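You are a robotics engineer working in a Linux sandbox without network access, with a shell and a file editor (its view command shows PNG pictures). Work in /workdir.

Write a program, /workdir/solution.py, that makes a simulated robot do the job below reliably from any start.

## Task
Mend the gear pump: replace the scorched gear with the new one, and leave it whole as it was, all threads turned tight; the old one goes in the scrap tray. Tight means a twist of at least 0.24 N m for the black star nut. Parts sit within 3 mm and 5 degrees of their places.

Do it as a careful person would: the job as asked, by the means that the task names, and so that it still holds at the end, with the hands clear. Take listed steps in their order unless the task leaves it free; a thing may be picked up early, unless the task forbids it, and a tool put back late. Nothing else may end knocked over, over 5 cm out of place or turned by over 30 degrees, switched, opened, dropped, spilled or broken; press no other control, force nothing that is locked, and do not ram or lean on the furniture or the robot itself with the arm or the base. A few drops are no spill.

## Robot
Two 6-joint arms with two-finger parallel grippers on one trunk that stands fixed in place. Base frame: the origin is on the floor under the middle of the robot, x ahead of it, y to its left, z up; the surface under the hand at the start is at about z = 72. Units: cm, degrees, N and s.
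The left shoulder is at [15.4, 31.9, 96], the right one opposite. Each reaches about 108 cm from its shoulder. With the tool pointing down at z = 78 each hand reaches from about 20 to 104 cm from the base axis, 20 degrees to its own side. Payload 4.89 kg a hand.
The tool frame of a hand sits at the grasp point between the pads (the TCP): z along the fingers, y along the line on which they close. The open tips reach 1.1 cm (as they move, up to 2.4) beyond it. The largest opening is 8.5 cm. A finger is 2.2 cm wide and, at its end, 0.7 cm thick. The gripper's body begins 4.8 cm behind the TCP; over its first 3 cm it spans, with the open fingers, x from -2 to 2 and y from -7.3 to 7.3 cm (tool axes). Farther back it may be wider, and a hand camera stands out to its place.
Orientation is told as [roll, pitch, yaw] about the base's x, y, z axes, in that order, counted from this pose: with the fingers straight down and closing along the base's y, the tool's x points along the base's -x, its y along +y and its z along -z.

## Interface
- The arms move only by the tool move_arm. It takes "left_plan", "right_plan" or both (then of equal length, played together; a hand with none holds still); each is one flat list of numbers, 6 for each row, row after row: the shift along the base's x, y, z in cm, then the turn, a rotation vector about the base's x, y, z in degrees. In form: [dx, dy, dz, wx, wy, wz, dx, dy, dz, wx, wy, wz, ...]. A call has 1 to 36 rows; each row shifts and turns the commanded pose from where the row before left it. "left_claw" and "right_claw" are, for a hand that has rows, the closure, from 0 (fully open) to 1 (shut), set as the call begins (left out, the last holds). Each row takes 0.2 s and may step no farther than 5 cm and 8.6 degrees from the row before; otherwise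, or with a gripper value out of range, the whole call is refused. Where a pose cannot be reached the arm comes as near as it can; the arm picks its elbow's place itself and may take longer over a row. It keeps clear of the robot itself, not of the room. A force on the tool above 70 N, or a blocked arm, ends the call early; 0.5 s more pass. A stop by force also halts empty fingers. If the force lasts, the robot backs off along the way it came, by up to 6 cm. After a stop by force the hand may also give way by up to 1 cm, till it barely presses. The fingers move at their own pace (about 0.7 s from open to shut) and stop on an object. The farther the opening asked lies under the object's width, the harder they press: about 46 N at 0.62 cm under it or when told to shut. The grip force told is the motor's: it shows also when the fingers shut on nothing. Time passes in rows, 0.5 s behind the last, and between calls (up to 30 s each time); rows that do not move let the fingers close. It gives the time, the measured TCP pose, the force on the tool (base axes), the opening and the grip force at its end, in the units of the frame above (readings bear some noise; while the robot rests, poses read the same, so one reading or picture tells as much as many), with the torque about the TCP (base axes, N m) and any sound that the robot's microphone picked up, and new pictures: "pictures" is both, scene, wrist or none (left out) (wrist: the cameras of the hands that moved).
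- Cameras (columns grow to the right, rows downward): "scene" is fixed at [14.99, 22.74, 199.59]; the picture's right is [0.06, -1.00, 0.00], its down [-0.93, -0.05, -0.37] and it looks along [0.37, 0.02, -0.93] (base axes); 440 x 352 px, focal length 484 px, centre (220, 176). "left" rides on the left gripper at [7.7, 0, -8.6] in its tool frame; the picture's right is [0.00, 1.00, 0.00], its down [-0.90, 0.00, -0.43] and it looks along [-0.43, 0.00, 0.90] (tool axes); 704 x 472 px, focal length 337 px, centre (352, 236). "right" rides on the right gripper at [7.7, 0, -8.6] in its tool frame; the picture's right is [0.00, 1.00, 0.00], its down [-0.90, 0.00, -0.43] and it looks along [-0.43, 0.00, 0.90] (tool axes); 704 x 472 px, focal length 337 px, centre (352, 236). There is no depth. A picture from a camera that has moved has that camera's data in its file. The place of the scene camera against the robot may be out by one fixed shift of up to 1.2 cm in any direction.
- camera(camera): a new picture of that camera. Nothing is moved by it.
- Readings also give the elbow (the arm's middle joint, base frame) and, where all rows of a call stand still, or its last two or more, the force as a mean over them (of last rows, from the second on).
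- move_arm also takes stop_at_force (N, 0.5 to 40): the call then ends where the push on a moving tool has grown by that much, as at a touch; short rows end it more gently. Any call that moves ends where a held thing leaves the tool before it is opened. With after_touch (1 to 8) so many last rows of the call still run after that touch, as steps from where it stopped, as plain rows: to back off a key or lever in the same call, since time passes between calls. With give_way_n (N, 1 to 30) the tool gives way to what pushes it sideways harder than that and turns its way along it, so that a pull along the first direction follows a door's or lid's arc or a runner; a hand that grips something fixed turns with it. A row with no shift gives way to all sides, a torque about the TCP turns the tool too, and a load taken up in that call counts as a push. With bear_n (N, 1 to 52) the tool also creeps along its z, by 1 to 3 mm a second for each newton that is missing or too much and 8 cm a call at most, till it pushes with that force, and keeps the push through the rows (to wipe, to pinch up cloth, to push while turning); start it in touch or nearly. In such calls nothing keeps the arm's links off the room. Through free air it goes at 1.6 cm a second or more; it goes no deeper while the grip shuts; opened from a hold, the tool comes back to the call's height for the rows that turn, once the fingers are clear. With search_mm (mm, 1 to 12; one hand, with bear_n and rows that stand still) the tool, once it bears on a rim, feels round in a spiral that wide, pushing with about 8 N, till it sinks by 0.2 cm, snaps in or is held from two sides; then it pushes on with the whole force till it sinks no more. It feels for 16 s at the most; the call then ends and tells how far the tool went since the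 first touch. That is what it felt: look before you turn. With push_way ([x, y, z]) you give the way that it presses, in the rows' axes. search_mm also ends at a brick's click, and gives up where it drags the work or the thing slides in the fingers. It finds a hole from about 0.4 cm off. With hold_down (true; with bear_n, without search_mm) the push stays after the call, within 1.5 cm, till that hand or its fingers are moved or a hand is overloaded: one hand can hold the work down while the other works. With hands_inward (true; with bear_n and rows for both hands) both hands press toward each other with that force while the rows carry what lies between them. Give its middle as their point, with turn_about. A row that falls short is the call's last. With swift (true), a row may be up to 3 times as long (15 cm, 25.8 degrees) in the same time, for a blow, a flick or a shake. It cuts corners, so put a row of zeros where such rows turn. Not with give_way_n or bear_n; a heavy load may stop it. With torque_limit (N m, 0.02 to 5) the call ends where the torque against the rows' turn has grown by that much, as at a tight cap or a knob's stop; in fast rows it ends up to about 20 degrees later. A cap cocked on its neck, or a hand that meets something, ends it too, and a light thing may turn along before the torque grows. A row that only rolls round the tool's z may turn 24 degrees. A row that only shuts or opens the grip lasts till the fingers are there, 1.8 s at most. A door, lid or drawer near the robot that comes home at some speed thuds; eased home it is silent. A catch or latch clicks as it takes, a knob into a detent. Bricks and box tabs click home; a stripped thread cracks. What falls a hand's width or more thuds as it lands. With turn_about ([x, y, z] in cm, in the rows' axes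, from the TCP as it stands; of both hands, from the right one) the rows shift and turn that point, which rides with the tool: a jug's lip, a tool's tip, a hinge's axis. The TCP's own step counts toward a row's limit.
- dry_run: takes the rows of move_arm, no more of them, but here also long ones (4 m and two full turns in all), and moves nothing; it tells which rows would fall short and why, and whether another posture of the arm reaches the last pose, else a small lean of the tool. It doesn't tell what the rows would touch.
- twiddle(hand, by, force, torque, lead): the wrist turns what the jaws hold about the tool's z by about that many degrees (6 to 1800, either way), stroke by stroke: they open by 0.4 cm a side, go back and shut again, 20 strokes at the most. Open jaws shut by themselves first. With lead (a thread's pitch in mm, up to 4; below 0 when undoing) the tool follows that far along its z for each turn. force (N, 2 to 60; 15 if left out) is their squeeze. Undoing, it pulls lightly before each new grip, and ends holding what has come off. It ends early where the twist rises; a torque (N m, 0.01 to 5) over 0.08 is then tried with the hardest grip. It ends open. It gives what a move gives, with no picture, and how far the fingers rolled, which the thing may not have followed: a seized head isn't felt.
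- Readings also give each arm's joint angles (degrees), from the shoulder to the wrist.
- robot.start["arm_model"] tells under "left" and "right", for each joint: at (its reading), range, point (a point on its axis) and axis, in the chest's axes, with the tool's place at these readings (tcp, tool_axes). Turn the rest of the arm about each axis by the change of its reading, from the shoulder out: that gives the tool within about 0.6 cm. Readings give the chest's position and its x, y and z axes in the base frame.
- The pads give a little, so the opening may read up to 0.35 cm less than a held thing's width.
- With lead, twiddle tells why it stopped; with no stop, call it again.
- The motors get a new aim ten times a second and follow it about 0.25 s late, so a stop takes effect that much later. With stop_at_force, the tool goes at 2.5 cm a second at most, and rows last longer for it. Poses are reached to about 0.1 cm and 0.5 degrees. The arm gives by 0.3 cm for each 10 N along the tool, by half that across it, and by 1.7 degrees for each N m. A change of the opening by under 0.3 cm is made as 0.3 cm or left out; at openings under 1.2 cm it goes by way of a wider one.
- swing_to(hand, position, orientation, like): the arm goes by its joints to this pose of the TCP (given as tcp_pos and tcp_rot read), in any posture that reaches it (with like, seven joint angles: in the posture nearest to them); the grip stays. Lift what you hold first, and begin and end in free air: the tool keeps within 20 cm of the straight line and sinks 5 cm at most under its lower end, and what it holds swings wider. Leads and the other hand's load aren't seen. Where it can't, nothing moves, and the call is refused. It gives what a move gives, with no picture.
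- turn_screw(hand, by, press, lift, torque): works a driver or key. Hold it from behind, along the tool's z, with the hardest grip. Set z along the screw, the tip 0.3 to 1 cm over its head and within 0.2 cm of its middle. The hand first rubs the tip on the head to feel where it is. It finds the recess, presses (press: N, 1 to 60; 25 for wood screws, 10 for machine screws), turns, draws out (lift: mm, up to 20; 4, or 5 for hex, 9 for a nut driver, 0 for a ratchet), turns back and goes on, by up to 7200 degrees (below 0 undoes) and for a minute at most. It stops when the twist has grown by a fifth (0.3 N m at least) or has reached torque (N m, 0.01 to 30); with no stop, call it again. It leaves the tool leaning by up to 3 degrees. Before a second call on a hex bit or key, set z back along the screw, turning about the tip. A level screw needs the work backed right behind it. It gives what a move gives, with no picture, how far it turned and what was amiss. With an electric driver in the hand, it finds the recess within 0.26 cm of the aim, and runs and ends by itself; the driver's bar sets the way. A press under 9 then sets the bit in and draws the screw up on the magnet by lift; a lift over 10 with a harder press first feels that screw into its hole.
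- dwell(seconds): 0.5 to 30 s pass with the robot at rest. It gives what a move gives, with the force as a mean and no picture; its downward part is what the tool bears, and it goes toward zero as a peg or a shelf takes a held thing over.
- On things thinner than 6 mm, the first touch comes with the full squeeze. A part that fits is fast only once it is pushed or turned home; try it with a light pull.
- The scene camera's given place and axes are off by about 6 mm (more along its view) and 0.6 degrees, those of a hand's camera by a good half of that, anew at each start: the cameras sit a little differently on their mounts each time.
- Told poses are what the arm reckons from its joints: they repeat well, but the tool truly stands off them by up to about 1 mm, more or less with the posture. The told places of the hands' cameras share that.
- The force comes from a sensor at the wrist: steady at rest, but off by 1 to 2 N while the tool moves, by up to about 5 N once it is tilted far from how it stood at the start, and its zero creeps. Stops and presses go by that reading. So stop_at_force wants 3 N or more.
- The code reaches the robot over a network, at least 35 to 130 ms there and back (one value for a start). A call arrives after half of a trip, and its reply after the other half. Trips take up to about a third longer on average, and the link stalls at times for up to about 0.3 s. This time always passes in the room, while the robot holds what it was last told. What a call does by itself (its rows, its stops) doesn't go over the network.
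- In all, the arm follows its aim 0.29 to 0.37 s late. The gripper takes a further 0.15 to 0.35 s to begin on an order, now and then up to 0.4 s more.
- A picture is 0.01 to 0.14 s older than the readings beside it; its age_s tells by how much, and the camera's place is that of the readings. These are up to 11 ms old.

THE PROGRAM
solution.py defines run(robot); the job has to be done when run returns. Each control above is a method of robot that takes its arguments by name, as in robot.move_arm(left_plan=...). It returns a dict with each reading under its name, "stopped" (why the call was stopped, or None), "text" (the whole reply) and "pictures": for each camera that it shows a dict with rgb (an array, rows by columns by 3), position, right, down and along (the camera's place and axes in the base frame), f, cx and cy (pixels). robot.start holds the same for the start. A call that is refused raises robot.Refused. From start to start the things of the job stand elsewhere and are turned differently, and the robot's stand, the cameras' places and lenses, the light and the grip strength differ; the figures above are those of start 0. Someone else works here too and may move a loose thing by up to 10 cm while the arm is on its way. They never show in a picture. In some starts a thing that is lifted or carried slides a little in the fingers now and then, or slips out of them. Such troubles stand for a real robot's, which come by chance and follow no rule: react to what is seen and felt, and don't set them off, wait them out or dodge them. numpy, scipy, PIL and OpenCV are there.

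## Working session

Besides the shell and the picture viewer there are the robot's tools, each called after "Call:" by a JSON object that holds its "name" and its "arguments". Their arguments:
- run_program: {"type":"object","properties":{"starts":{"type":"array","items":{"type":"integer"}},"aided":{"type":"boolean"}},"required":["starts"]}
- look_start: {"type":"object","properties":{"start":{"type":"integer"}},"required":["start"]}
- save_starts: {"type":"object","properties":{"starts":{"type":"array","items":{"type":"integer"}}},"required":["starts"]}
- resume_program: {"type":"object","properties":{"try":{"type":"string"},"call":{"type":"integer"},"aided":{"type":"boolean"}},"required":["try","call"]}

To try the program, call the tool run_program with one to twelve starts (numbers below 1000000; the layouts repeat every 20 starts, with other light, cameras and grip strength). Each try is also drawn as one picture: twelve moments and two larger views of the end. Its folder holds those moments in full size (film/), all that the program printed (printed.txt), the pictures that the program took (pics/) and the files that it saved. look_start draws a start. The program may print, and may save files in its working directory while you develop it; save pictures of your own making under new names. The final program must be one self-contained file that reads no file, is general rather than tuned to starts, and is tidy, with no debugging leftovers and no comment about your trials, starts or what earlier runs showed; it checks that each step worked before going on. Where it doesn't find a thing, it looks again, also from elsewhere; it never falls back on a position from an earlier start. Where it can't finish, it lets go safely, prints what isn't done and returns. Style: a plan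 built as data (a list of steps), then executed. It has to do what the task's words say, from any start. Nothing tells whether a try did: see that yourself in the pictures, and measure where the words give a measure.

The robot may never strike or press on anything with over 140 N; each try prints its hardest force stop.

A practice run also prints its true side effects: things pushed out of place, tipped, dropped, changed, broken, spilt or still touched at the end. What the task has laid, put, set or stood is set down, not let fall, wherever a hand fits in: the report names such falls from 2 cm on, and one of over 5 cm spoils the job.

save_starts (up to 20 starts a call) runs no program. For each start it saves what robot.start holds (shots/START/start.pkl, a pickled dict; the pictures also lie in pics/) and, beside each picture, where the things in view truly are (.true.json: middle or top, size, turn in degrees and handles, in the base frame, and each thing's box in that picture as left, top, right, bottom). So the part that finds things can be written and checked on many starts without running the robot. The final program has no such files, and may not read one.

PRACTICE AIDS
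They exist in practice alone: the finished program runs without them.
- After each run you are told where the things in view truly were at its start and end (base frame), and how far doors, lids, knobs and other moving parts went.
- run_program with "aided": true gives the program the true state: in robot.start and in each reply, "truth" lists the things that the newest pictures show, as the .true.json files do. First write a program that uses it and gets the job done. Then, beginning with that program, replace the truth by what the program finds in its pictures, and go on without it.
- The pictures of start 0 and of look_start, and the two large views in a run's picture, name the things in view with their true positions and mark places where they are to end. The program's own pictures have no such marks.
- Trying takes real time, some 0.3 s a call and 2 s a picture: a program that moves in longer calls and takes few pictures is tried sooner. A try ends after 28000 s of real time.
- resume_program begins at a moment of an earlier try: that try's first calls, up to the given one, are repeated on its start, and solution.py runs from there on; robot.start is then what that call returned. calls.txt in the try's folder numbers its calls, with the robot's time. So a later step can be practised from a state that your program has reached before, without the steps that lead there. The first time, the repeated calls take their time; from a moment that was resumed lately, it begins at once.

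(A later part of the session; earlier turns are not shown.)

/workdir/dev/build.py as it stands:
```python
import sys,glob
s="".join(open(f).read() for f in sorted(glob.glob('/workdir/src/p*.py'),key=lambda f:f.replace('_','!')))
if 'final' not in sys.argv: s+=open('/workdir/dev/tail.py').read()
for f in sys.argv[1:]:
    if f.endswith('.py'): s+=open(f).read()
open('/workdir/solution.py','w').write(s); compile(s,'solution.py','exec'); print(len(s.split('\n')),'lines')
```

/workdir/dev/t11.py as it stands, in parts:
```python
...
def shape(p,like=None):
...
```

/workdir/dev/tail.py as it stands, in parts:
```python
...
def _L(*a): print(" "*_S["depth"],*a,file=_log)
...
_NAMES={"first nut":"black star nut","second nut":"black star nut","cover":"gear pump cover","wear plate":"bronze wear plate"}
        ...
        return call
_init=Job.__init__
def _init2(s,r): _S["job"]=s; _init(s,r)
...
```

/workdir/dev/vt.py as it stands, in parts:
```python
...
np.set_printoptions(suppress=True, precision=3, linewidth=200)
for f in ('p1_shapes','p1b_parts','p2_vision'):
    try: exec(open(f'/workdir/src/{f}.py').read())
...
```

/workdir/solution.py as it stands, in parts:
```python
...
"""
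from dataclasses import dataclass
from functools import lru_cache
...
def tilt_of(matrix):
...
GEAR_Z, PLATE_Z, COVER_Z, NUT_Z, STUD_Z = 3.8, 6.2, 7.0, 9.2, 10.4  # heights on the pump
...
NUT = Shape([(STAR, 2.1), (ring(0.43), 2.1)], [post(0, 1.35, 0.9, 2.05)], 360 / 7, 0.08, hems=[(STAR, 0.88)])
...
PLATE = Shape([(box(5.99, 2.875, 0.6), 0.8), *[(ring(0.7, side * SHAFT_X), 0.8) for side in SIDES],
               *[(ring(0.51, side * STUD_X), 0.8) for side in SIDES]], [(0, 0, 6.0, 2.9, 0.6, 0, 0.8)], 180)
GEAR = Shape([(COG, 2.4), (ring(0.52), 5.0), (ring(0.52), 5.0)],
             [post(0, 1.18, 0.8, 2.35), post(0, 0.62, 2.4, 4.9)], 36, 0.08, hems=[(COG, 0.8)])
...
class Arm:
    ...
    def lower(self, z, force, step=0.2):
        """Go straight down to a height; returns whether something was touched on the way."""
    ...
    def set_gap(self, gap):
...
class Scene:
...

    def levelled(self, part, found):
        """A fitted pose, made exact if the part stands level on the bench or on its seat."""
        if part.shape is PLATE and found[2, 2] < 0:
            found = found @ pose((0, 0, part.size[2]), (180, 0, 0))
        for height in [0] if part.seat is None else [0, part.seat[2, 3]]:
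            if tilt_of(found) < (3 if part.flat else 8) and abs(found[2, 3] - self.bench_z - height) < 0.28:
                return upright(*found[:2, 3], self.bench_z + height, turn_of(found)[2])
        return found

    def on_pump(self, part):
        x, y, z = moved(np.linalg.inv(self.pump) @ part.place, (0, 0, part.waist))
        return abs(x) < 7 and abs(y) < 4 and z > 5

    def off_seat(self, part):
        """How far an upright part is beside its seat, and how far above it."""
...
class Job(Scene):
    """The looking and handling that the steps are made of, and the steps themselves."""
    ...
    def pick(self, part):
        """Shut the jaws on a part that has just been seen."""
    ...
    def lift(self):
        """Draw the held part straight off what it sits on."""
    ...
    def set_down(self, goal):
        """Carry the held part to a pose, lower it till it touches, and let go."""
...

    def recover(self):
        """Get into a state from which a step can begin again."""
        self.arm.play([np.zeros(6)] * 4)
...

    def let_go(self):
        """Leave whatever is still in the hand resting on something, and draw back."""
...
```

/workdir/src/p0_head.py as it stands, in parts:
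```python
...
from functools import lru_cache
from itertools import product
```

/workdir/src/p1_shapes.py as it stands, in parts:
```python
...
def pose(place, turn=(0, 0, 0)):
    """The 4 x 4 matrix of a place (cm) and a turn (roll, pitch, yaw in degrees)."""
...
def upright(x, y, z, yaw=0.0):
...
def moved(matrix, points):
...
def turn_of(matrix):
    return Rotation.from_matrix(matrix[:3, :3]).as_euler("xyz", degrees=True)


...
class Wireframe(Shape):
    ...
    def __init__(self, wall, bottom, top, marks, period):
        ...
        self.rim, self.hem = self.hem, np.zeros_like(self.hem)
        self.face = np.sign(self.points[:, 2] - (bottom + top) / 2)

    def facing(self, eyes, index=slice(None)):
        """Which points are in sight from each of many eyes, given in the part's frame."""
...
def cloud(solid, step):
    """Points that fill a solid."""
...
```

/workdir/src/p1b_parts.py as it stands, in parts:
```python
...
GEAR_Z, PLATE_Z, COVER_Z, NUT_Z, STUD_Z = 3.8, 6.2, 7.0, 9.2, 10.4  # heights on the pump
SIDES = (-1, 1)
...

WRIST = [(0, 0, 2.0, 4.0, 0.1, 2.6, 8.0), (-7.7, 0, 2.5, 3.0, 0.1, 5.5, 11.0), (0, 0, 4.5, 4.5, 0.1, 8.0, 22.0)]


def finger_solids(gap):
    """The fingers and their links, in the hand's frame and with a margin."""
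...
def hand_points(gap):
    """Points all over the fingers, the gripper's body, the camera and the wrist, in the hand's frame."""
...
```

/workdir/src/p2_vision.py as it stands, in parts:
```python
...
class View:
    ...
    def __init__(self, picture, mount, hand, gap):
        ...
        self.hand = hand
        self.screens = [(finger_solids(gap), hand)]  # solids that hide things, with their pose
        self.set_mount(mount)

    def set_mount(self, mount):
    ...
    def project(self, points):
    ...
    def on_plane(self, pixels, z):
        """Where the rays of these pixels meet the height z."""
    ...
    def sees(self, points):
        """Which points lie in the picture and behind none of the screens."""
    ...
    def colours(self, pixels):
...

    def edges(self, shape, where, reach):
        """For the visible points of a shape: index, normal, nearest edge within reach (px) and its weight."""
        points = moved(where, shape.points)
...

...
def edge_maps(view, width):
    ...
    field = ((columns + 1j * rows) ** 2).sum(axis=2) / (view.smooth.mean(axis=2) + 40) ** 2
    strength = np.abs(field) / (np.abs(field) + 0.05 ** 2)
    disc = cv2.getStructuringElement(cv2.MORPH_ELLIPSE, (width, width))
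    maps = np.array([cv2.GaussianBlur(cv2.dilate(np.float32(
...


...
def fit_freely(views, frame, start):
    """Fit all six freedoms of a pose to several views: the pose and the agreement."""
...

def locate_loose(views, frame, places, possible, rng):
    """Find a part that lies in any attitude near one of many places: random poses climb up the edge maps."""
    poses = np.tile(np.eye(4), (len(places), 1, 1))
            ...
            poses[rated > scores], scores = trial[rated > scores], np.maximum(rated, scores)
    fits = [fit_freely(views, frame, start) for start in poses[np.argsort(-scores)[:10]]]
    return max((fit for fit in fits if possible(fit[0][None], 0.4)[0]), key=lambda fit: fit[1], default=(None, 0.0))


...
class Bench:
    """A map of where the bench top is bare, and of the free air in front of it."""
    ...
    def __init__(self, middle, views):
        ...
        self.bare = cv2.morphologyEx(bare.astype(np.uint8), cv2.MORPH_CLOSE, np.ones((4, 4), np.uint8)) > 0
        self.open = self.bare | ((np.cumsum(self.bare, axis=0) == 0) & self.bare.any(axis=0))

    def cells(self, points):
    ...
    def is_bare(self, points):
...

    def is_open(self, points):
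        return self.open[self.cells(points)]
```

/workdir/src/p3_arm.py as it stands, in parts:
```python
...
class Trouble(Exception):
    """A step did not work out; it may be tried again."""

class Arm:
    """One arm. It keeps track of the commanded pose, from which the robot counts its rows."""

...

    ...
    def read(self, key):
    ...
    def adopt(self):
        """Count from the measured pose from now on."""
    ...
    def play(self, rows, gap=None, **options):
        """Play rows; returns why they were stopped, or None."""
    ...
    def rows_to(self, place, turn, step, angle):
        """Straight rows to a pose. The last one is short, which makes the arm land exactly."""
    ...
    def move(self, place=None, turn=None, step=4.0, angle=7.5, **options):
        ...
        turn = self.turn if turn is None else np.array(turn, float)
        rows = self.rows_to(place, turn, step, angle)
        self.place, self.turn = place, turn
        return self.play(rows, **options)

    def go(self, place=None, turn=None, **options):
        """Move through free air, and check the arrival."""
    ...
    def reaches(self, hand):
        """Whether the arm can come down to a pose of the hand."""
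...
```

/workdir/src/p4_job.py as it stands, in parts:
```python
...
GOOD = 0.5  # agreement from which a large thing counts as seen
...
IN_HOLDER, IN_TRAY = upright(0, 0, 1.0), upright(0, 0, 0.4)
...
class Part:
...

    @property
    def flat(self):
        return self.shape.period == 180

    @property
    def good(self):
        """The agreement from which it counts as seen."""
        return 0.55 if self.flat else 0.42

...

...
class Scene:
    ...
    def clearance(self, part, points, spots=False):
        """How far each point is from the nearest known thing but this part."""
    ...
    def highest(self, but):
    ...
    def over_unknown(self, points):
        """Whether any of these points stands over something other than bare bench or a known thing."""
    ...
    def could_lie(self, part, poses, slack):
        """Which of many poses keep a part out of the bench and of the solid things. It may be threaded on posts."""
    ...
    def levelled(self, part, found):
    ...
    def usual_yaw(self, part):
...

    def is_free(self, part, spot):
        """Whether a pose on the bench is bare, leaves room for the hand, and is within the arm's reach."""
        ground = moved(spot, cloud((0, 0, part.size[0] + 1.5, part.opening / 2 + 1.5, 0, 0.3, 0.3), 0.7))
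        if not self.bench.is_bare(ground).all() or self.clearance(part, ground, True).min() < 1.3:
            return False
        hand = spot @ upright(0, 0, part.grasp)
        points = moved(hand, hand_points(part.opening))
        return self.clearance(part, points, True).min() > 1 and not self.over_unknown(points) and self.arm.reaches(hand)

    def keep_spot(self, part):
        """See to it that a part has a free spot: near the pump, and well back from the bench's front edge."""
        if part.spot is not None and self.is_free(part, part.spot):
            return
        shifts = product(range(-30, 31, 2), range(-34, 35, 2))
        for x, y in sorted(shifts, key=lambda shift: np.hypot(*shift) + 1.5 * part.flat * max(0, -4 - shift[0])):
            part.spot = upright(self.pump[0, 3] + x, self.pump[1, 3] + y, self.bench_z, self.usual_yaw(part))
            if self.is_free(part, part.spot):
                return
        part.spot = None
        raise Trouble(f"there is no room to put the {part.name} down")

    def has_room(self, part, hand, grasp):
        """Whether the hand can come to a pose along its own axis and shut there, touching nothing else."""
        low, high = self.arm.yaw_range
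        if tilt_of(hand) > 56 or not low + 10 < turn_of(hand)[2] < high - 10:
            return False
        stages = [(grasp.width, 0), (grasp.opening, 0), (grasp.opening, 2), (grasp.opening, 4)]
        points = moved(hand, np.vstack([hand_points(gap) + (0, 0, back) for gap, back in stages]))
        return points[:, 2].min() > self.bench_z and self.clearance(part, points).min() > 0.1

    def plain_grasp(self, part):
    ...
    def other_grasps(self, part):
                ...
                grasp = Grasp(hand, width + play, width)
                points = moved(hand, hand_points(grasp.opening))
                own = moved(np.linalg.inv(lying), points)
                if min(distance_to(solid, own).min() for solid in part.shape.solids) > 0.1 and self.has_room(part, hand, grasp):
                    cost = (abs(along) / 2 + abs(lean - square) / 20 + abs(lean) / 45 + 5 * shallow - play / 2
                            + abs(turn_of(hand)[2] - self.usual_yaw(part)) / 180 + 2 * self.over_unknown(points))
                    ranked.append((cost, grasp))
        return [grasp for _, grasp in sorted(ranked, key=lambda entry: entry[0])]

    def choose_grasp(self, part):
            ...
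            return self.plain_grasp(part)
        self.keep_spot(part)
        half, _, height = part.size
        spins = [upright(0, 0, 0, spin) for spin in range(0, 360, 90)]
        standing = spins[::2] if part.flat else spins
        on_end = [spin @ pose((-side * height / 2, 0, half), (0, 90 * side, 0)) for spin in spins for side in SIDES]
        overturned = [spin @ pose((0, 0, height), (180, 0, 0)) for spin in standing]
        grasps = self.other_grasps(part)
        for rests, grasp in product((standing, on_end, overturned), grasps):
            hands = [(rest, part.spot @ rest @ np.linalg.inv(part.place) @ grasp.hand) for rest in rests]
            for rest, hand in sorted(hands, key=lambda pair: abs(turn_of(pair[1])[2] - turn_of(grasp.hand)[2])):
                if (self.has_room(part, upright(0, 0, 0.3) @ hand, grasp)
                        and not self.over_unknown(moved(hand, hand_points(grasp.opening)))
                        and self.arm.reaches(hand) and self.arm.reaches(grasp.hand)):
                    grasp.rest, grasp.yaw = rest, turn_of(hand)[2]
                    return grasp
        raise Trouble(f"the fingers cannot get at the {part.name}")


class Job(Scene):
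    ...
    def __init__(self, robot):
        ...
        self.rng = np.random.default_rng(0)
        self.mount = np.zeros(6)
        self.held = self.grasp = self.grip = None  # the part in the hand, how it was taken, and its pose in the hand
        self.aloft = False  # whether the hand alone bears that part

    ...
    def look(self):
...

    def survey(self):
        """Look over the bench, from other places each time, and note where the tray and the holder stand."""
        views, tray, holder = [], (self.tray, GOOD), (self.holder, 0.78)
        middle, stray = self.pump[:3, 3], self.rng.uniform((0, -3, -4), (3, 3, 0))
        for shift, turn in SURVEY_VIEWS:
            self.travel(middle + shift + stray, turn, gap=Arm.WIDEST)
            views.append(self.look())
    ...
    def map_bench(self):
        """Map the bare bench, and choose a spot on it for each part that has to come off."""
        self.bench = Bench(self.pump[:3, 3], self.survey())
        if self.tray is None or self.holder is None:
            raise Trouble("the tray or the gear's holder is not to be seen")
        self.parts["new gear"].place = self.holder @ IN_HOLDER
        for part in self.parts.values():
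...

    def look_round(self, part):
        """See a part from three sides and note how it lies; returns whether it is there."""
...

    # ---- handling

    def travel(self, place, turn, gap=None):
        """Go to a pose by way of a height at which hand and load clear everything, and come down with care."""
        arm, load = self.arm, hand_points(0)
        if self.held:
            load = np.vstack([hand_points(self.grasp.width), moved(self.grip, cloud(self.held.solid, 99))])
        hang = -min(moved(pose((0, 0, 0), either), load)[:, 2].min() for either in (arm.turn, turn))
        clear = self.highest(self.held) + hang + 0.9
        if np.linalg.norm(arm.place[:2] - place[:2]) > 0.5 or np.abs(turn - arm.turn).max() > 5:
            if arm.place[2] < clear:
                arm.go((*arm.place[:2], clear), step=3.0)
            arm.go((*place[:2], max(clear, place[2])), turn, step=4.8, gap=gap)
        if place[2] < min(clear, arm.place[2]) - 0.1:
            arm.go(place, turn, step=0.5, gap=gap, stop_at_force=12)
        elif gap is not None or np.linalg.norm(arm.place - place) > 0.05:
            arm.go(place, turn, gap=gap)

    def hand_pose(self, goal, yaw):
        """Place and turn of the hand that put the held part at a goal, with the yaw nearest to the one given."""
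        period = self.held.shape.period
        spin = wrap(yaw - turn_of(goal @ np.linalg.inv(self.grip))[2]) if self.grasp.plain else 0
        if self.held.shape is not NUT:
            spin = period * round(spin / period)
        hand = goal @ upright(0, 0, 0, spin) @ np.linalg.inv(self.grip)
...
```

View /workdir/view/o.png

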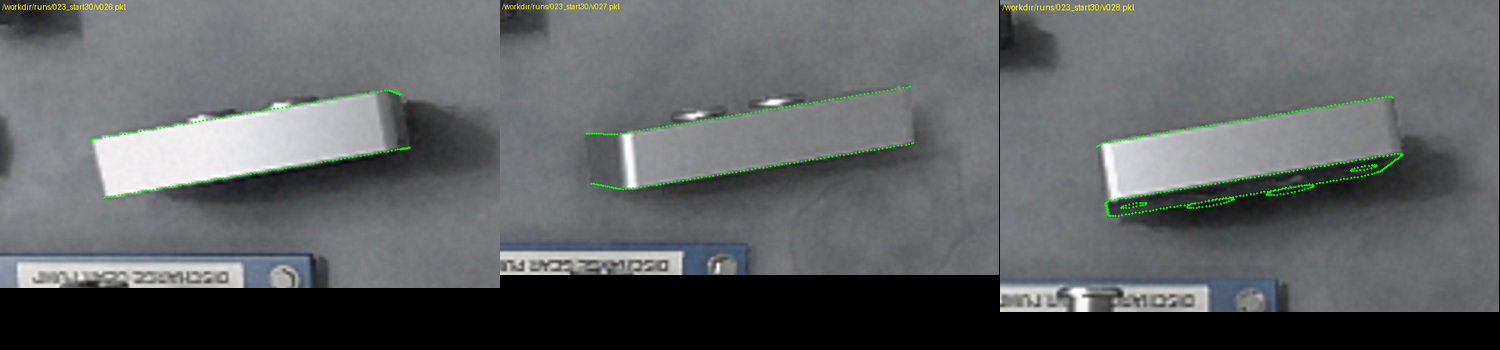

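```bash
cd /workdir && cp -r src dev/src_ctx4 && python - <<'E'
import re
def sub(f,a,b,n=1):
    s=open(f).read(); assert s.count(a)>=1,(f,a); assert n==0 or s.count(a)==n,(f,a,s.count(a)); open(f,'w').write(s.replace(a,b))
p0,p1,pb,p2,p3,p4=[f'src/{n}.py' for n in('p0_head','p1_shapes','p1b_parts','p2_vision','p3_arm','p4_job')]
sub(p0,"from itertools import product","from itertools import islice, product")
sub(p1,'''    return Rotation.from_matrix(matrix[:3, :3]).as_euler("xyz", degrees=True)
''','''    return np.degrees(np.arctan2((matrix[2, 1], -matrix[2, 0], matrix[1, 0]),
                                 (matrix[2, 2], np.hypot(*matrix[:2, 0]), matrix[0, 0])))
''')
sub(p1,'''        self.face = np.sign(self.points[:, 2] - (bottom + top) / 2)
''','''        self.face = np.sign(self.points[:, 2] - (bottom + top) / 2)
        self.flip = pose((0, 0, bottom + top), (180, 0, 0))  # turns it over and leaves the wall where it is
''')
sub(pb,'''WRIST = [(0, 0, 2.0, 4.0, 0.1, 2.6, 8.0), (-7.7, 0, 2.5, 3.0, 0.1, 5.5, 11.0), (0, 0, 4.5, 4.5, 0.1, 8.0, 22.0)]
''','''WRIST_Z = 24.2  # from the TCP to the middle of the wrist
WRIST = [(0, 0, 2.0, 4.0, 0.1, 2.6, 8.0), (-7.7, 0, 2.5, 3.0, 0.1, 5.5, 11.0), (0, 0, 4.5, 4.5, 0.1, 8.0, WRIST_Z + 6)]
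''')
# vision
sub(p2,'''        self.screens = [(finger_solids(gap), hand)]  # solids that hide things, with their pose
''','''        self.screens = [(finger_solids(gap), hand)]  # solids that hide things, with their pose
        self.fresh = np.ones(self.rgb.shape[:2], bool)  # where a lost thing may have turned up
''')
sub(p2,'''    def edges(self, shape, where, reach):
''','''    def compare(self, earlier, z):
        """Note what has changed since a picture from about the same place; the two are lined up at a height."""
        grid = np.indices(self.rgb.shape[1::-1]).T
        then = earlier.colours(earlier.project(self.on_plane(grid.reshape(-1, 2), z)).reshape(grid.shape)) + 40
        ratio = (self.smooth + 40) / then
        differs = np.uint8(np.linalg.norm(ratio / np.median(ratio, axis=(0, 1)) - 1, axis=2) > 0.12)
        self.fresh = cv2.dilate(cv2.erode(differs, np.ones((3, 3))), np.ones((11, 11))) > 0

    def is_stale(self, points):
        """Which points lie where nothing has changed."""
        columns, rows = np.clip(self.project(points), 0, np.array(self.fresh.shape[::-1]) - 1).astype(int).T
        return self.sees(points) & ~self.fresh[rows, columns]

    def edges(self, shape, where, reach):
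''')
sub(p2,'''    strength = np.abs(field) / (np.abs(field) + 0.05 ** 2)
''','''    strength = view.fresh * np.abs(field) / (np.abs(field) + 0.05 ** 2)
''')
sub(p2,'''def locate_loose(views, frame, places, possible, rng):
    """Find a part that lies in any attitude near one of many places: random poses climb up the edge maps."""''',
'''def locate_loose(views, frame, places, hints, possible, rng):
    """Find a part at a hinted pose, or in any attitude near one of many places: random poses climb the edge maps."""''')
sub(p2,'''for start in poses[np.argsort(-scores)[:10]]]''','''for start in [*hints, *poses[np.argsort(-scores)[:12]]]]''')
sub(p2,'''        self.open = self.bare | ((np.cumsum(self.bare, axis=0) == 0) & self.bare.any(axis=0))
''','''        air = (np.cumsum(self.bare, axis=0) == 0) & self.bare.any(axis=0)
        self.depth = self.CELL * cv2.distanceTransform(np.uint8(~(self.bare | air)), cv2.DIST_L2, 3)
''')
sub(p2,'''    def is_open(self, points):
        return self.open[self.cells(points)]
''','''    def beyond(self, points):
        """How far points lie beyond the bare bench and the air in front of it."""
        return self.depth[self.cells(points)]
''')
# arm
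sub(p3,'''class Arm:
''','''class Blocked(Trouble):
    """The arm itself has met something; that way is not tried again."""


class Arm:
''')
sub(p3,'''        rows = self.rows_to(place, turn, step, angle)
        self.place, self.turn = place, turn
        return self.play(rows, **options)
''','''        rows, origin = self.rows_to(place, turn, step, angle), (self.place, self.turn)
        self.place, self.turn = place, turn
        stopped = self.play(rows, **options)
        if "blocked" in str(stopped):
            self.play(self.rows_to(*origin, 2.0, 4.0))
            self.adopt()
            raise Blocked(stopped)
        return stopped
''')
E
grep -n "def over_unknown" -A5 src/p4_job.py
```

```text
105:    def over_unknown(self, points):
106-        """Whether any of these points stands over something other than bare bench or a known thing."""
107-        doubtful = points[~self.bench.is_open(points)] * (1, 1, 0) + (0, 0, self.bench_z + 0.4)
108-        return bool((self.clearance(None, doubtful) > 4).any())
109-
110-    def could_lie(self, part, poses, slack):
```

```bash
cd /workdir && python - <<'E'
def sub(f,a,b,n=1):
    s=open(f).read(); assert s.count(a)>=1,(f,a); assert n==0 or s.count(a)==n,(f,a,s.count(a)); open(f,'w').write(s.replace(a,b))
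def between(f,a,b,new):
    s=open(f).read(); i=s.index(a); j=s.index(b,i); open(f,'w').write(s[:i]+new+s[j:])
p4='src/p4_job.py'
sub(p4,'''    @property
    def solid(self):
''','''    @property
    def parking(self):
        """Where it is best put down, counted from the pump: heavy parts off its ends, light ones out of their way."""
        return [(-3, 19), (-3, -19)] if self.flat else [(14, 6)]

    @property
    def solid(self):
''')
between(p4,"    def over_unknown(","    def could_lie(",'''    def in_open_air(self, hand, points):
        """Whether points of the hand keep off whatever stands round the bare bench, and the arm behind it too."""
        depth = self.bench.beyond(points)
        doubtful = points[points[:, 2] - self.bench_z < 3 * (depth - 1)] * (1, 1, 0) + (0, 0, self.bench_z + 0.4)
        return ((self.clearance(None, doubtful) < 4).all() and hand[0, 2] > -0.45
                and moved(hand, (0, 0, WRIST_Z))[1] < max(self.tray[1, 3], self.holder[1, 3]) + 3)

''')
between(p4,"    def is_free(","    def has_room(",'''    def is_free(self, part, spot):
        """Whether a pose on the bench is bare, leaves room for the hand, and is within the arm's reach."""
        ground = moved(spot, cloud((0, 0, part.size[0] + 1.5, part.opening / 2 + 1.5, 0, 0.3, 0.3), 0.7))
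        if not self.bench.is_bare(ground).all() or self.clearance(part, ground, True).min() < 1.3:
            return False
        hand = spot @ upright(0, 0, part.grasp)
        points = moved(hand, hand_points(part.opening))
        return self.clearance(part, points, True).min() > 1 and self.in_open_air(hand, points) and self.arm.reaches(hand)

    def free_spots(self, part, apart=0.0):
        """The poses on the bench at which a part can be put down, the best first, and some way apart."""
        given = [] if part.spot is None or not self.is_free(part, part.spot) else [part.spot]
        yield from given
        shifts = product(range(-30, 31, 2), range(-34, 35, 2))
        for x, y in sorted(shifts, key=lambda shift: np.hypot(*np.subtract(part.parking, shift).T).min()):
            spot = upright(self.pump[0, 3] + x, self.pump[1, 3] + y, self.bench_z, self.usual_yaw(part))
            if all(np.linalg.norm(spot - other) > apart for other in given) and self.is_free(part, spot):
                given.append(spot)
                yield spot

    def keep_spot(self, part):
        part.spot = next(self.free_spots(part), None)
        if part.spot is None:
            raise Trouble(f"there is no room to put the {part.name} down")

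''')
sub(p4,'''        return points[:, 2].min() > self.bench_z and self.clearance(part, points).min() > 0.1
''','''        return (points[:, 2].min() > self.bench_z and self.clearance(part, points).min() > 0.1
                and self.in_open_air(hand, points))
''')
sub(p4,'''                    cost = (abs(along) / 2 + abs(lean - square) / 20 + abs(lean) / 45 + 5 * shallow - play / 2
                            + abs(turn_of(hand)[2] - self.usual_yaw(part)) / 180 + 2 * self.over_unknown(points))
''','''                    cost = (abs(along) / 2 + abs(lean - square) / 20 + abs(lean) / 45 + 5 * shallow - play / 2
                            + abs(turn_of(hand)[2] - self.usual_yaw(part)) / 180)
''')
sub(p4,'''                points = moved(hand, hand_points(grasp.opening))
                own = moved(np.linalg.inv(lying), points)
''','''                own = moved(np.linalg.inv(lying) @ hand, hand_points(grasp.opening))
''')
between(p4,"        self.keep_spot(part)\n        half, _, height","        raise Trouble(f\"the fingers cannot get",'''        half, _, height = part.size
        spins = [upright(0, 0, 0, spin) for spin in range(0, 360, 90)]
        standing = spins[::2] if part.flat else spins
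        on_end = [spin @ pose((-side * height / 2, 0, half), (0, 90 * side, 0)) for spin in spins for side in SIDES]
        overturned = [spin @ pose((0, 0, height), (180, 0, 0)) for spin in standing]
        grasps, spots = self.other_grasps(part), list(islice(self.free_spots(part, 7), 6))
        for rests, spot, grasp in product((standing, on_end, overturned), spots, grasps):
            hands = [(rest, spot @ rest @ np.linalg.inv(part.place) @ grasp.hand) for rest in rests]
            for rest, hand in sorted(hands, key=lambda pair: abs(turn_of(pair[1])[2] - turn_of(grasp.hand)[2])):
                if self.has_room(part, upright(0, 0, 0.3) @ hand, grasp) and all(map(self.arm.reaches, (hand, grasp.hand))):
                    part.spot, grasp.rest, grasp.yaw = spot, rest, turn_of(hand)[2]
                    return grasp
''')
# survey / find
sub(p4,'''        self.mount = np.zeros(6)
''','''        self.mount = np.zeros(6)
        self.first_views = None  # of the bench, before anything was touched
''')
sub(p4,'''    def survey(self):
        """Look over the bench, from other places each time, and note where the tray and the holder stand."""
        views, tray, holder = [], (self.tray, GOOD), (self.holder, 0.78)
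        middle, stray = self.pump[:3, 3], self.rng.uniform((0, -3, -4), (3, 3, 0))
''','''    def survey(self):
        """Look over the bench, from other places after a failure, and note where the tray and the holder stand."""
        views, tray, holder = [], (self.tray, GOOD), (self.holder, 0.78)
        middle, stray = self.pump[:3, 3], self.rng.uniform((0, -4, -5), (4, 4, 0)) * self.at_a_loss
        self.at_a_loss = True
''')
sub(p4,'''        self.first_views = None  # of the bench, before anything was touched
''','''        self.first_views = None  # of the bench, before anything was touched
        self.at_a_loss = False  # whether the last survey did not show what was sought
''')
sub(p4,'''        self.bench = Bench(self.pump[:3, 3], self.survey())
        if self.tray is None or self.holder is None:
            raise Trouble("the tray or the gear's holder is not to be seen")
''','''        self.first_views = self.survey()
        if self.tray is None or self.holder is None:
            raise Trouble("the tray or the gear's holder is not to be seen")
        self.bench, self.at_a_loss = Bench(self.pump[:3, 3], self.first_views), False
''')
between(p4,"    def look_round(","    # ---- handling",'''    def look_round(self, part, guess):
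        """See a part from three sides and note how it lies; returns whether it is there."""
        views, frame, above = [], part.frame, moved(guess, (0, 0, part.waist)) + (0, 0, 15)
        for yaw in (0, 80, -90):
            self.travel(above, (0, 0, yaw), gap=Arm.WIDEST)
            views.append(self.look())
        found, _ = fit_freely(views, frame, guess)
        found, score = max((fit_freely(views, frame, start) for start in (found, found @ frame.flip)), key=lambda fit: fit[1])
        if score > part.good:
            part.place = self.levelled(part, found)
        return score > part.good

    def search_for(self, part):
        """Survey the bench for a part that has been moved or has fallen: the likeliest pose, or None."""
        views, count = self.survey(), 600000
        places = self.pump[:3, 3] + self.rng.uniform((-21, -32, 0), (21, 40, 0), (count, 3))
        places[:, 2] += self.rng.choice([0, 0, 2.5, STUD_Z], count) * self.rng.random(count)
        for view, earlier in zip(views, self.first_views):
            view.compare(earlier, self.bench_z)
            places = places[~view.is_stale(places) | (self.rng.random(len(places)) < 0.3)]
        hints = [] if part.seat is None else [self.pump @ part.seat]
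        hints += [self.holder @ IN_HOLDER] * (part.name == "new gear")
        found, score = locate_loose(views, part.frame, places, hints, lambda *poses: self.could_lie(part, *poses), self.rng)
        return found if score > part.good - 0.15 else None

    def find(self, part):
        """See where exactly a part is."""
        if part.place is not None and ((part.level and self.look_down_on(part)) or self.look_round(part, part.place)):
            return
        guess = self.search_for(part)
        if guess is None or not self.look_round(part, guess):
            raise Trouble(f"the {part.name} is not to be seen")
        self.at_a_loss = False
        if part.level:
            self.look_down_on(part)

''')
between(p4,"    def travel(","    def hand_pose(",'''    def travel(self, place, turn, gap=None):
        """Go to a pose by way of a height at which hand and load clear everything, and come down with care."""
        arm, load = self.arm, hand_points(0)
        if self.held:
            load = np.vstack([hand_points(self.grasp.width), moved(self.grip, cloud(self.held.solid, 99))])
        turns = [np.multiply(either, share) for either in (arm.turn, turn) for share in (0, 0.5, 1)]
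        clear = self.highest(self.held) - min(moved(pose((0, 0, 0), each), load)[:, 2].min() for each in turns) + 0.9
        if np.linalg.norm(arm.place[:2] - place[:2]) > 0.5 or np.abs(turn - arm.turn).max() > 5:
            if arm.place[2] < clear:
                arm.go((*arm.place[:2], clear), step=3.0)
            above = (*place[:2], max(clear, place[2]))
            if max(np.hypot(*arm.turn[:2]), np.hypot(*turn[:2])) > 26:
                arm.go(None, (0, 0, arm.turn[2]), angle=5.0)
                arm.go(above, (0, 0, turn[2]))
                arm.go(above, turn, angle=3.0)
            arm.go(above, turn, step=4.8, gap=gap)
        if place[2] < min(clear, arm.place[2]) - 0.1:
            arm.go(place, turn, step=0.5, gap=gap, stop_at_force=12)
        elif gap is not None or np.linalg.norm(arm.place - place) > 0.05:
            arm.go(place, turn, gap=gap)

''')
E
grep -n "def let_go" -A12 src/p4_job.py; grep -n "^def run" -A20 src/p4_job.py
```

```text
564:    def let_go(self):
565-        """Leave whatever is still in the hand resting on something, and draw back."""
566-        if self.held:
567-            try:
568-                self.keep_spot(self.held)
569-                self.set_down(self.held.spot @ self.grasp.rest)
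570-            except Trouble:
571-                self.arm.lower(self.bench_z + 2, 5, step=0.5)
572-                self.aloft = False
573-        self.recover()
574-
575-    # ---- the nuts
576-
738:def run(robot):
739-    job = Job(robot)
740-    for number, (words, action, *arguments) in enumerate(PLAN):
741-        for _ in range(6):
742-            try:
743-                action(job, *arguments)
744-                break
745-            except Trouble as trouble:
746-                print(f"Trouble with the step to {words}: {trouble}.")
747-                job.recover()
748-        else:
749-            job.let_go()
750-            print("Not done: " + "; ".join(step[0] for step in PLAN[number:]) + ".")
751-            return
752-    print("The pump is mended.")
```

```bash
cd /workdir && cat > dev/ed.py <<'E'
def sub(f,a,b,n=1):
    s=open(f).read(); assert s.count(a)>=1,(f,a); assert n==0 or s.count(a)==n,(f,a,s.count(a)); open(f,'w').write(s.replace(a,b))
def between(f,a,b,new):
    s=open(f).read(); i=s.index(a); j=s.index(b,i) if b else len(s); open(f,'w').write(s[:i]+new+s[j:])
p0,p1,pb,p2,p3,p4=[f'/workdir/src/{n}.py' for n in('p0_head','p1_shapes','p1b_parts','p2_vision','p3_arm','p4_job')]
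E
python - <<'E'
exec(open('/workdir/dev/ed.py').read())
sub(p0,"from dataclasses import dataclass","from contextlib import suppress\nfrom dataclasses import dataclass")
between(p4,"    def levelled(","    def on_pump(",'''    def levelled(self, part, found):
        """A fitted pose, made exact if the part stands level on the bench, in the holder or on the pump."""
        if part.shape is PLATE and found[2, 2] < 0:
            found = found @ part.frame.flip
        if tilt_of(found) < (3 if part.flat else 8):
            x, y, z = found[:3, 3]
            if part.shape is NUT and np.linalg.norm((x, y) - moved(self.pump, part.seat[:3, 3])[:2]) < 0.4:
                return upright(x, y, z, turn_of(found)[2])
            for height in (0, IN_HOLDER[2, 3], GEAR_Z) if part.shape is GEAR else (0, part.seat[2, 3]):
                if abs(z - self.bench_z - height) < 0.28:
                    return upright(x, y, self.bench_z + height, turn_of(found)[2])
        return found

''')
between(p4,"    def let_go(","    # ---- the nuts",'''    def let_go(self):
        """Leave whatever is still in the hand resting on something, and draw back."""
        part = self.held
        if part:
            with suppress(Trouble):
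                self.set_down(part.spot if self.on_pump(part) and part.spot is not None else part.place)
        if self.held:
            with suppress(Trouble):
                self.arm.lower(self.bench_z + 2, 5, step=0.5)
            self.aloft = False
        self.recover()

''')
sub(p4,'''    def recover(self):
''','''    @suppress_trouble
    def recover(self):
''') if False else None
between(p4,"def run(robot):",None,'''def carry_out(job, words, action, *arguments):
    """Do one step of the plan, beginning anew after trouble; returns whether it is done."""
    for _ in range(6):
        try:
            action(job, *arguments)
            return True
        except Trouble as trouble:
            print(f"Trouble with the step to {words}: {trouble}.")
            with suppress(Trouble):
                job.recover()
            if isinstance(trouble, Blocked):
                break
    return False


def run(robot):
    job = Job(robot)
    for number, step in enumerate(PLAN):
        if not carry_out(job, *step):
            with suppress(Trouble):
                job.let_go()
            print("Not done: " + "; ".join(words for words, *_ in PLAN[number:]) + ".")
            return
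    print("The pump is mended.")
''')
sub('/workdir/dev/tail.py','''_init=Job.__init__''','''def _snap(j,tag):
    _S["snap"]=_S.get("snap",0)+1; _L(f"SNAP s{_S['snap']:02d} {tag} lastpic v{_S['n']:03d}")
    _pk.dump(dict(tag=tag,n=_S["n"],pump=j.pump,tray=j.tray,holder=j.holder,bench_z=j.bench_z,bench=vars(j.bench),strangers=j.strangers,yaw_range=j.arm.yaw_range,first=_S.get("first"),parts={k:(p.place,p.spot,p.seat) for k,p in j.parts.items()},truth=j.arm.reply.get("truth")),open(f"s{_S['snap']:02d}.pk","wb"))
def _wrap(cls,n,after):
    f=getattr(cls,n)
    def w(s,*a):
        if not after and not(n=="other_grasps" and False): _snap(s,f"{n}:{a[0].name}")
        r=f(s,*a)
        if after: _S["first"]=_S["n"]
        return r
    w.__name__=n; setattr(cls,n,w)
_wrap(Job,"search_for",0); _wrap(Scene,"other_grasps",0); _wrap(Job,"map_bench",1)
PLAN=[(s[0],getattr(Job,s[1].__name__),*s[2:]) for s in PLAN]
_init=Job.__init__''')
E
cat > dev/mara.py <<'E'

# ---- drop marathon (dev only): drop a flat part again and again at offsets from the pump, rescue it each time
def _drop(job,name,k):
    rng=_S.setdefault("rng",np.random.default_rng(int(job.robot.start["pictures"]["left"]["rgb"].sum())+MARA_SEED))
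    part=job.parts[name]
    if not job.held: job.find(part); job.pick(part); job.lift()
    d=rng.uniform(*MARA_RANGE); way=np.array(MARA_WAY if MARA_WAY else part.spot[:2,3]-job.pump[:2,3],float); p=job.pump[:2,3]+way/np.linalg.norm(way)*d
    z=job.highest(part)-job.grip[2,3]+.9
    job.travel(np.array([*p,z]),np.array([0,0,job.usual_yaw(part)]))
    job.arm.set_gap(part.width+.5); job.arm.play([np.zeros(6)]*2); job.arm.play([np.zeros(6)]*5)
    T=[t for t in job.arm.reply.get("truth") or [] if t["name"]==_NAMES.get(part.name,part.name)]
    _L("INJ",part.name,"at",(p-job.pump[:2,3]).round(1),"->",[((np.array(t["centre"])-job.pump[:3,3]).round(1).tolist(),t["yaw"],t["tilt"]) for t in T],"gap",job.arm.gap)
    job.recover()
MARA_RANGE=(1,12); MARA_SEED=0; MARA_WAY=None; MARA_N=4
_i=[s[0] for s in PLAN].index("take off the wear plate")
PLAN=PLAN[:_i]+[x for k in range(MARA_N) for x in [("drop",_drop,"cover",k),("rescue cover",Job.take_off,"cover"),("park cover",lambda j:_park(j,"cover"))]]+PLAN[_i:_i+1]+[x for k in range(MARA_N) for x in [("drop",_drop,"wear plate",k),("rescue plate",Job.take_off,"wear plate"),("park plate",lambda j:_park(j,"wear plate"))]]
def _park(j,name):
    part=j.parts[name]
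    if name=="cover" and np.linalg.norm(part.place[:2,3]-part.spot[:2,3])>1:
        if not j.held: j.find(part); j.keep_spot(part); j.pick(part); j.lift()
        j.set_down(part.spot)
E
python dev/build.py dev/mara.py && python -c "import ast;ast.parse(open('solution.py').read())"; python -m pyflakes solution.py 2>/dev/null | head
```

```text
1570 lines
```

Call:
{"name": "run_program", "arguments": {"starts": [33,34,35,36], "aided": true}}

```text
start 33: the program ran to its end; ended at 1981 s after 2120 calls; force stops 0; side effects: gp nut1 on the floor; picture: runs/024_start33/film.png
truly, at the start (base frame, cm): new gear middle [64.6, 11.9, 75.5], turned -91.0 degrees; bronze wear plate middle [54.5, 30.0, 78.6], turned -90.0 degrees; gear pump cover middle [54.5, 30.0, 80.3], turned -90.0 degrees; black star nut middle [54.5, 34.7, 82.3], turned -90.0 degrees; black star nut middle [54.5, 25.3, 82.3], turned -90.0 degrees; scrap top [65.0, 52.0, 72.4], turned -90.0 degrees; wooden gear holder middle [64.6, 11.9, 72.9], turned -91.0 degrees; thin blue hose middle [54.2, -12.7, 72.4]; thin blue hose middle [64.9, -12.7, 72.4]; thin blue hose middle [43.5, -12.7, 72.4]; scrap tray middle [65.0, 52.0, 73.5], turned -90.0 degrees; blue hose coupler middle [56.5, -23.2, 72.8], turned -146.0 degrees; blue hose coupler middle [51.9, -23.2, 72.8], turned -127.0 degrees; blue hose coupler middle [62.6, -23.2, 72.8], turned -127.0 degrees; blue hose coupler middle [45.8, -23.2, 72.8], turned -146.0 degrees; blue hose coupler middle [67.2, -23.2, 72.8], turned -146.0 degrees
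truly, at the end (base frame, cm): 
Trouble with the step to drop: a move was stopped (stopped in row 1 (left hand): the held thing left the tool; the commanded pose is now the measured one).
Trouble with the step to rescue cover: a move was stopped (stopped in row 9 (left hand): the held thing left the tool; the commanded pose is now the measured one).
Trouble with the step to rescue cover: the cover is not in the hand.
Trouble with the step to rescue cover: the cover does not come to lie on the bench.
Trouble with the step to rescue cover: the cover does not come to lie on the bench.
Trouble with the step to rescue cover: the cover does not come to lie on the bench.
Trouble with the step to rescue cover: the cover does not come to lie on the bench.
Not done: rescue cover; park cover; drop; rescue cover; park cover; drop; rescue cover; park cover; drop; rescue cover; park cover; take off the wear plate; drop; rescue plate; park plate; drop; rescue plate; park plate; drop; rescue plate; park plate; drop; rescue plate; park plate.

start 34: the program ran to its end; ended at 1660 s after 867 calls; force stops 0; side effects: none; picture: runs/024_start34/film.png
truly, at the start (base frame, cm): new gear middle [48.5, -0.5, 75.5], turned -119.0 degrees; bronze wear plate middle [39.5, 15.0, 78.6], turned -90.0 degrees; gear pump cover middle [39.5, 15.0, 80.3], turned -90.0 degrees; black star nut middle [39.5, 19.7, 82.3], turned -90.0 degrees; black star nut middle [39.5, 10.3, 82.3], turned -90.0 degrees; scrap top [50.0, 37.0, 72.4], turned -90.0 degrees; gear pump leaflet middle [68.8, 11.4, 85.3], turned -93.0 degrees; wooden gear holder middle [48.5, -0.5, 72.9], turned -119.0 degrees; scrap tray middle [50.0, 37.0, 73.5], turned -90.0 degrees; thin blue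 hose middle [49.9, -27.7, 72.4]
truly, at the end (base frame, cm): new gear middle [48.5, -0.5, 75.5], turned -119.0 degrees; bronze wear plate middle [35.5, -2.9, 72.4], turned 90.0 degrees; gear pump cover middle [37.7, 39.0, 73.3], turned 89.0 degrees; black star nut middle [53.6, 21.0, 73.0], turned -156.0 degrees; black star nut middle [53.4, 12.9, 73.0], turned -143.0 degrees; scrap top [50.0, 37.0, 72.4], turned -90.0 degrees; wooden gear holder middle [48.5, -0.5, 72.9], turned -119.0 degrees; thin blue hose middle [39.2, -27.7, 72.4]; thin blue hose middle [28.5, -27.7, 72.4]; thin blue hose middle [49.9, -27.7, 72.4]; gear pump leaflet middle [68.8, 11.4, 85.3], turned -93.0 degrees; blue hose coupler middle [36.9, -38.2, 72.8], turned -127.0 degrees; blue hose coupler middle [30.8, -38.2, 72.8], turned -146.0 degrees; blue hose coupler middle [41.5, -38.2, 72.8], turned -146.0 degrees; blue hose coupler middle [26.2, -38.2, 72.8], turned -127.0 degrees; blue hose coupler middle [47.6, -38.2, 72.8], turned -127.0 degrees
Trouble with the step to rescue cover: the cover does not come away.
Trouble with the step to rescue plate: a move was stopped (stopped in row 5 (left hand): the held thing left the tool; the commanded pose is now the measured one).
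The pump is mended.

start 35: the program ran to its end; ended at 523 s after 339 calls; force stops 0; side effects: none; picture: runs/024_start35/film.png
truly, at the start (base frame, cm): new gear middle [57.3, -2.0, 75.5], turned -113.0 degrees; bronze wear plate middle [59.5, 15.0, 78.6], turned -90.0 degrees; gear pump cover middle [59.5, 15.0, 80.3], turned -90.0 degrees; black star nut middle [59.5, 19.7, 82.3], turned -90.0 degrees; black star nut middle [59.5, 10.3, 82.3], turned -90.0 degrees; scrap top [70.0, 37.0, 72.4], turned -90.0 degrees; wooden gear holder middle [57.3, -2.0, 72.9], turned -113.0 degrees; thin blue hose middle [59.2, -27.7, 72.4]; thin blue hose middle [48.5, -27.7, 72.4]; scrap tray middle [70.0, 37.0, 73.5], turned -90.0 degrees; thin blue hose middle [69.9, -27.7, 72.4]
truly, at the end (base frame, cm): new gear middle [57.3, -2.0, 75.5], turned -113.0 degrees; bronze wear plate middle [59.5, 15.0, 78.6], turned -90.0 degrees; gear pump cover middle [59.5, 15.0, 80.3], turned -90.0 degrees; black star nut middle [73.7, 13.3, 73.0], turned -179.0 degrees; black star nut middle [73.6, 21.0, 73.0], turned -151.0 degrees; gear pump leaflet middle [87.9, 20.2, 85.3], turned -92.0 degrees; wooden gear holder middle [57.3, -2.0, 72.9], turned -113.0 degrees; blue hose coupler middle [46.2, -38.2, 72.8], turned -127.0 degrees
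Trouble with the step to take off the second nut: a move was stopped (stopped in row 7 (left hand): the held thing left the tool; the commanded pose is now the measured one).
Trouble with the step to take off the second nut: the fingers cannot get at the second nut.
Trouble with the step to take off the second nut: the fingers cannot get at the second nut.
Trouble with the step to take off the second nut: the fingers cannot get at the second nut.
Trouble with the step to take off the second nut: the fingers cannot get at the second nut.
Trouble with the step to take off the second nut: the fingers cannot get at the second nut.
Not done: take off the second nut; take off the cover; drop; rescue cover; park cover; drop; rescue cover; park cover; drop; rescue cover; park cover; drop; rescue cover; park cover; take off the wear plate; drop; rescue plate; park plate; drop; rescue plate; park plate; drop; rescue plate; park plate; drop; rescue plate; park plate.

start 36: the program ran to its end; ended at 743 s after 391 calls; force stops 0; side effects: none; picture: runs/024_start36/film.png
truly, at the start (base frame, cm): new gear middle [50.6, 9.2, 75.5], turned -73.0 degrees; bronze wear plate middle [39.5, 30.0, 78.6], turned -90.0 degrees; gear pump cover middle [39.5, 30.0, 80.3], turned -90.0 degrees; black star nut middle [39.5, 34.7, 82.3], turned -90.0 degrees; black star nut middle [39.5, 25.3, 82.3], turned -90.0 degrees; scrap top [50.0, 52.0, 72.4], turned -90.0 degrees; wooden gear holder middle [50.6, 9.2, 72.9], turned -73.0 degrees; gear pump leaflet middle [71.3, 26.7, 85.3], turned -96.0 degrees; scrap tray middle [50.0, 52.0, 73.5], turned -90.0 degrees; thin blue hose middle [49.9, -12.7, 72.4]; thin blue hose middle [39.2, -12.7, 72.4]; blue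 hose coupler middle [52.2, -23.2, 72.8], turned -146.0 degrees; blue hose coupler middle [47.6, -23.2, 72.8], turned -127.0 degrees
truly, at the end (base frame, cm): steel drive gear middle [39.5, 31.6, 78.3], turned -90.0 degrees; new gear middle [50.6, 9.2, 75.5], turned -73.0 degrees; bronze wear plate middle [39.5, 29.9, 78.6], turned -90.0 degrees; gear pump cover middle [35.3, 51.7, 77.8], turned 1.0 degrees; black star nut middle [53.4, 36.0, 73.0], turned 179.0 degrees; black star nut middle [53.3, 28.0, 73.0], turned -164.0 degrees; scorched gear middle [39.5, 28.3, 78.3], turned -72.0 degrees; scrap top [50.0, 52.0, 72.4], turned -90.0 degrees; wooden gear holder middle [50.6, 9.2, 72.9], turned -73.0 degrees; scrap tray middle [50.0, 52.0, 73.5], turned -90.0 degrees
Trouble with the step to rescue cover: the cover is not to be seen.
Trouble with the step to rescue cover: the cover is not to be seen.
Trouble with the step to rescue cover: the cover is not to be seen.
Trouble with the step to rescue cover: the cover is not to be seen.
Trouble with the step to rescue cover: a pose is out of reach.
Trouble with the step to rescue cover: a pose is out of reach.
Not done: rescue cover; park cover; drop; rescue cover; park cover; drop; rescue cover; park cover; drop; rescue cover; park cover; take off the wear plate; drop; rescue plate; park plate; drop; rescue plate; park plate; drop; rescue plate; park plate; drop; rescue plate; park plate.
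```

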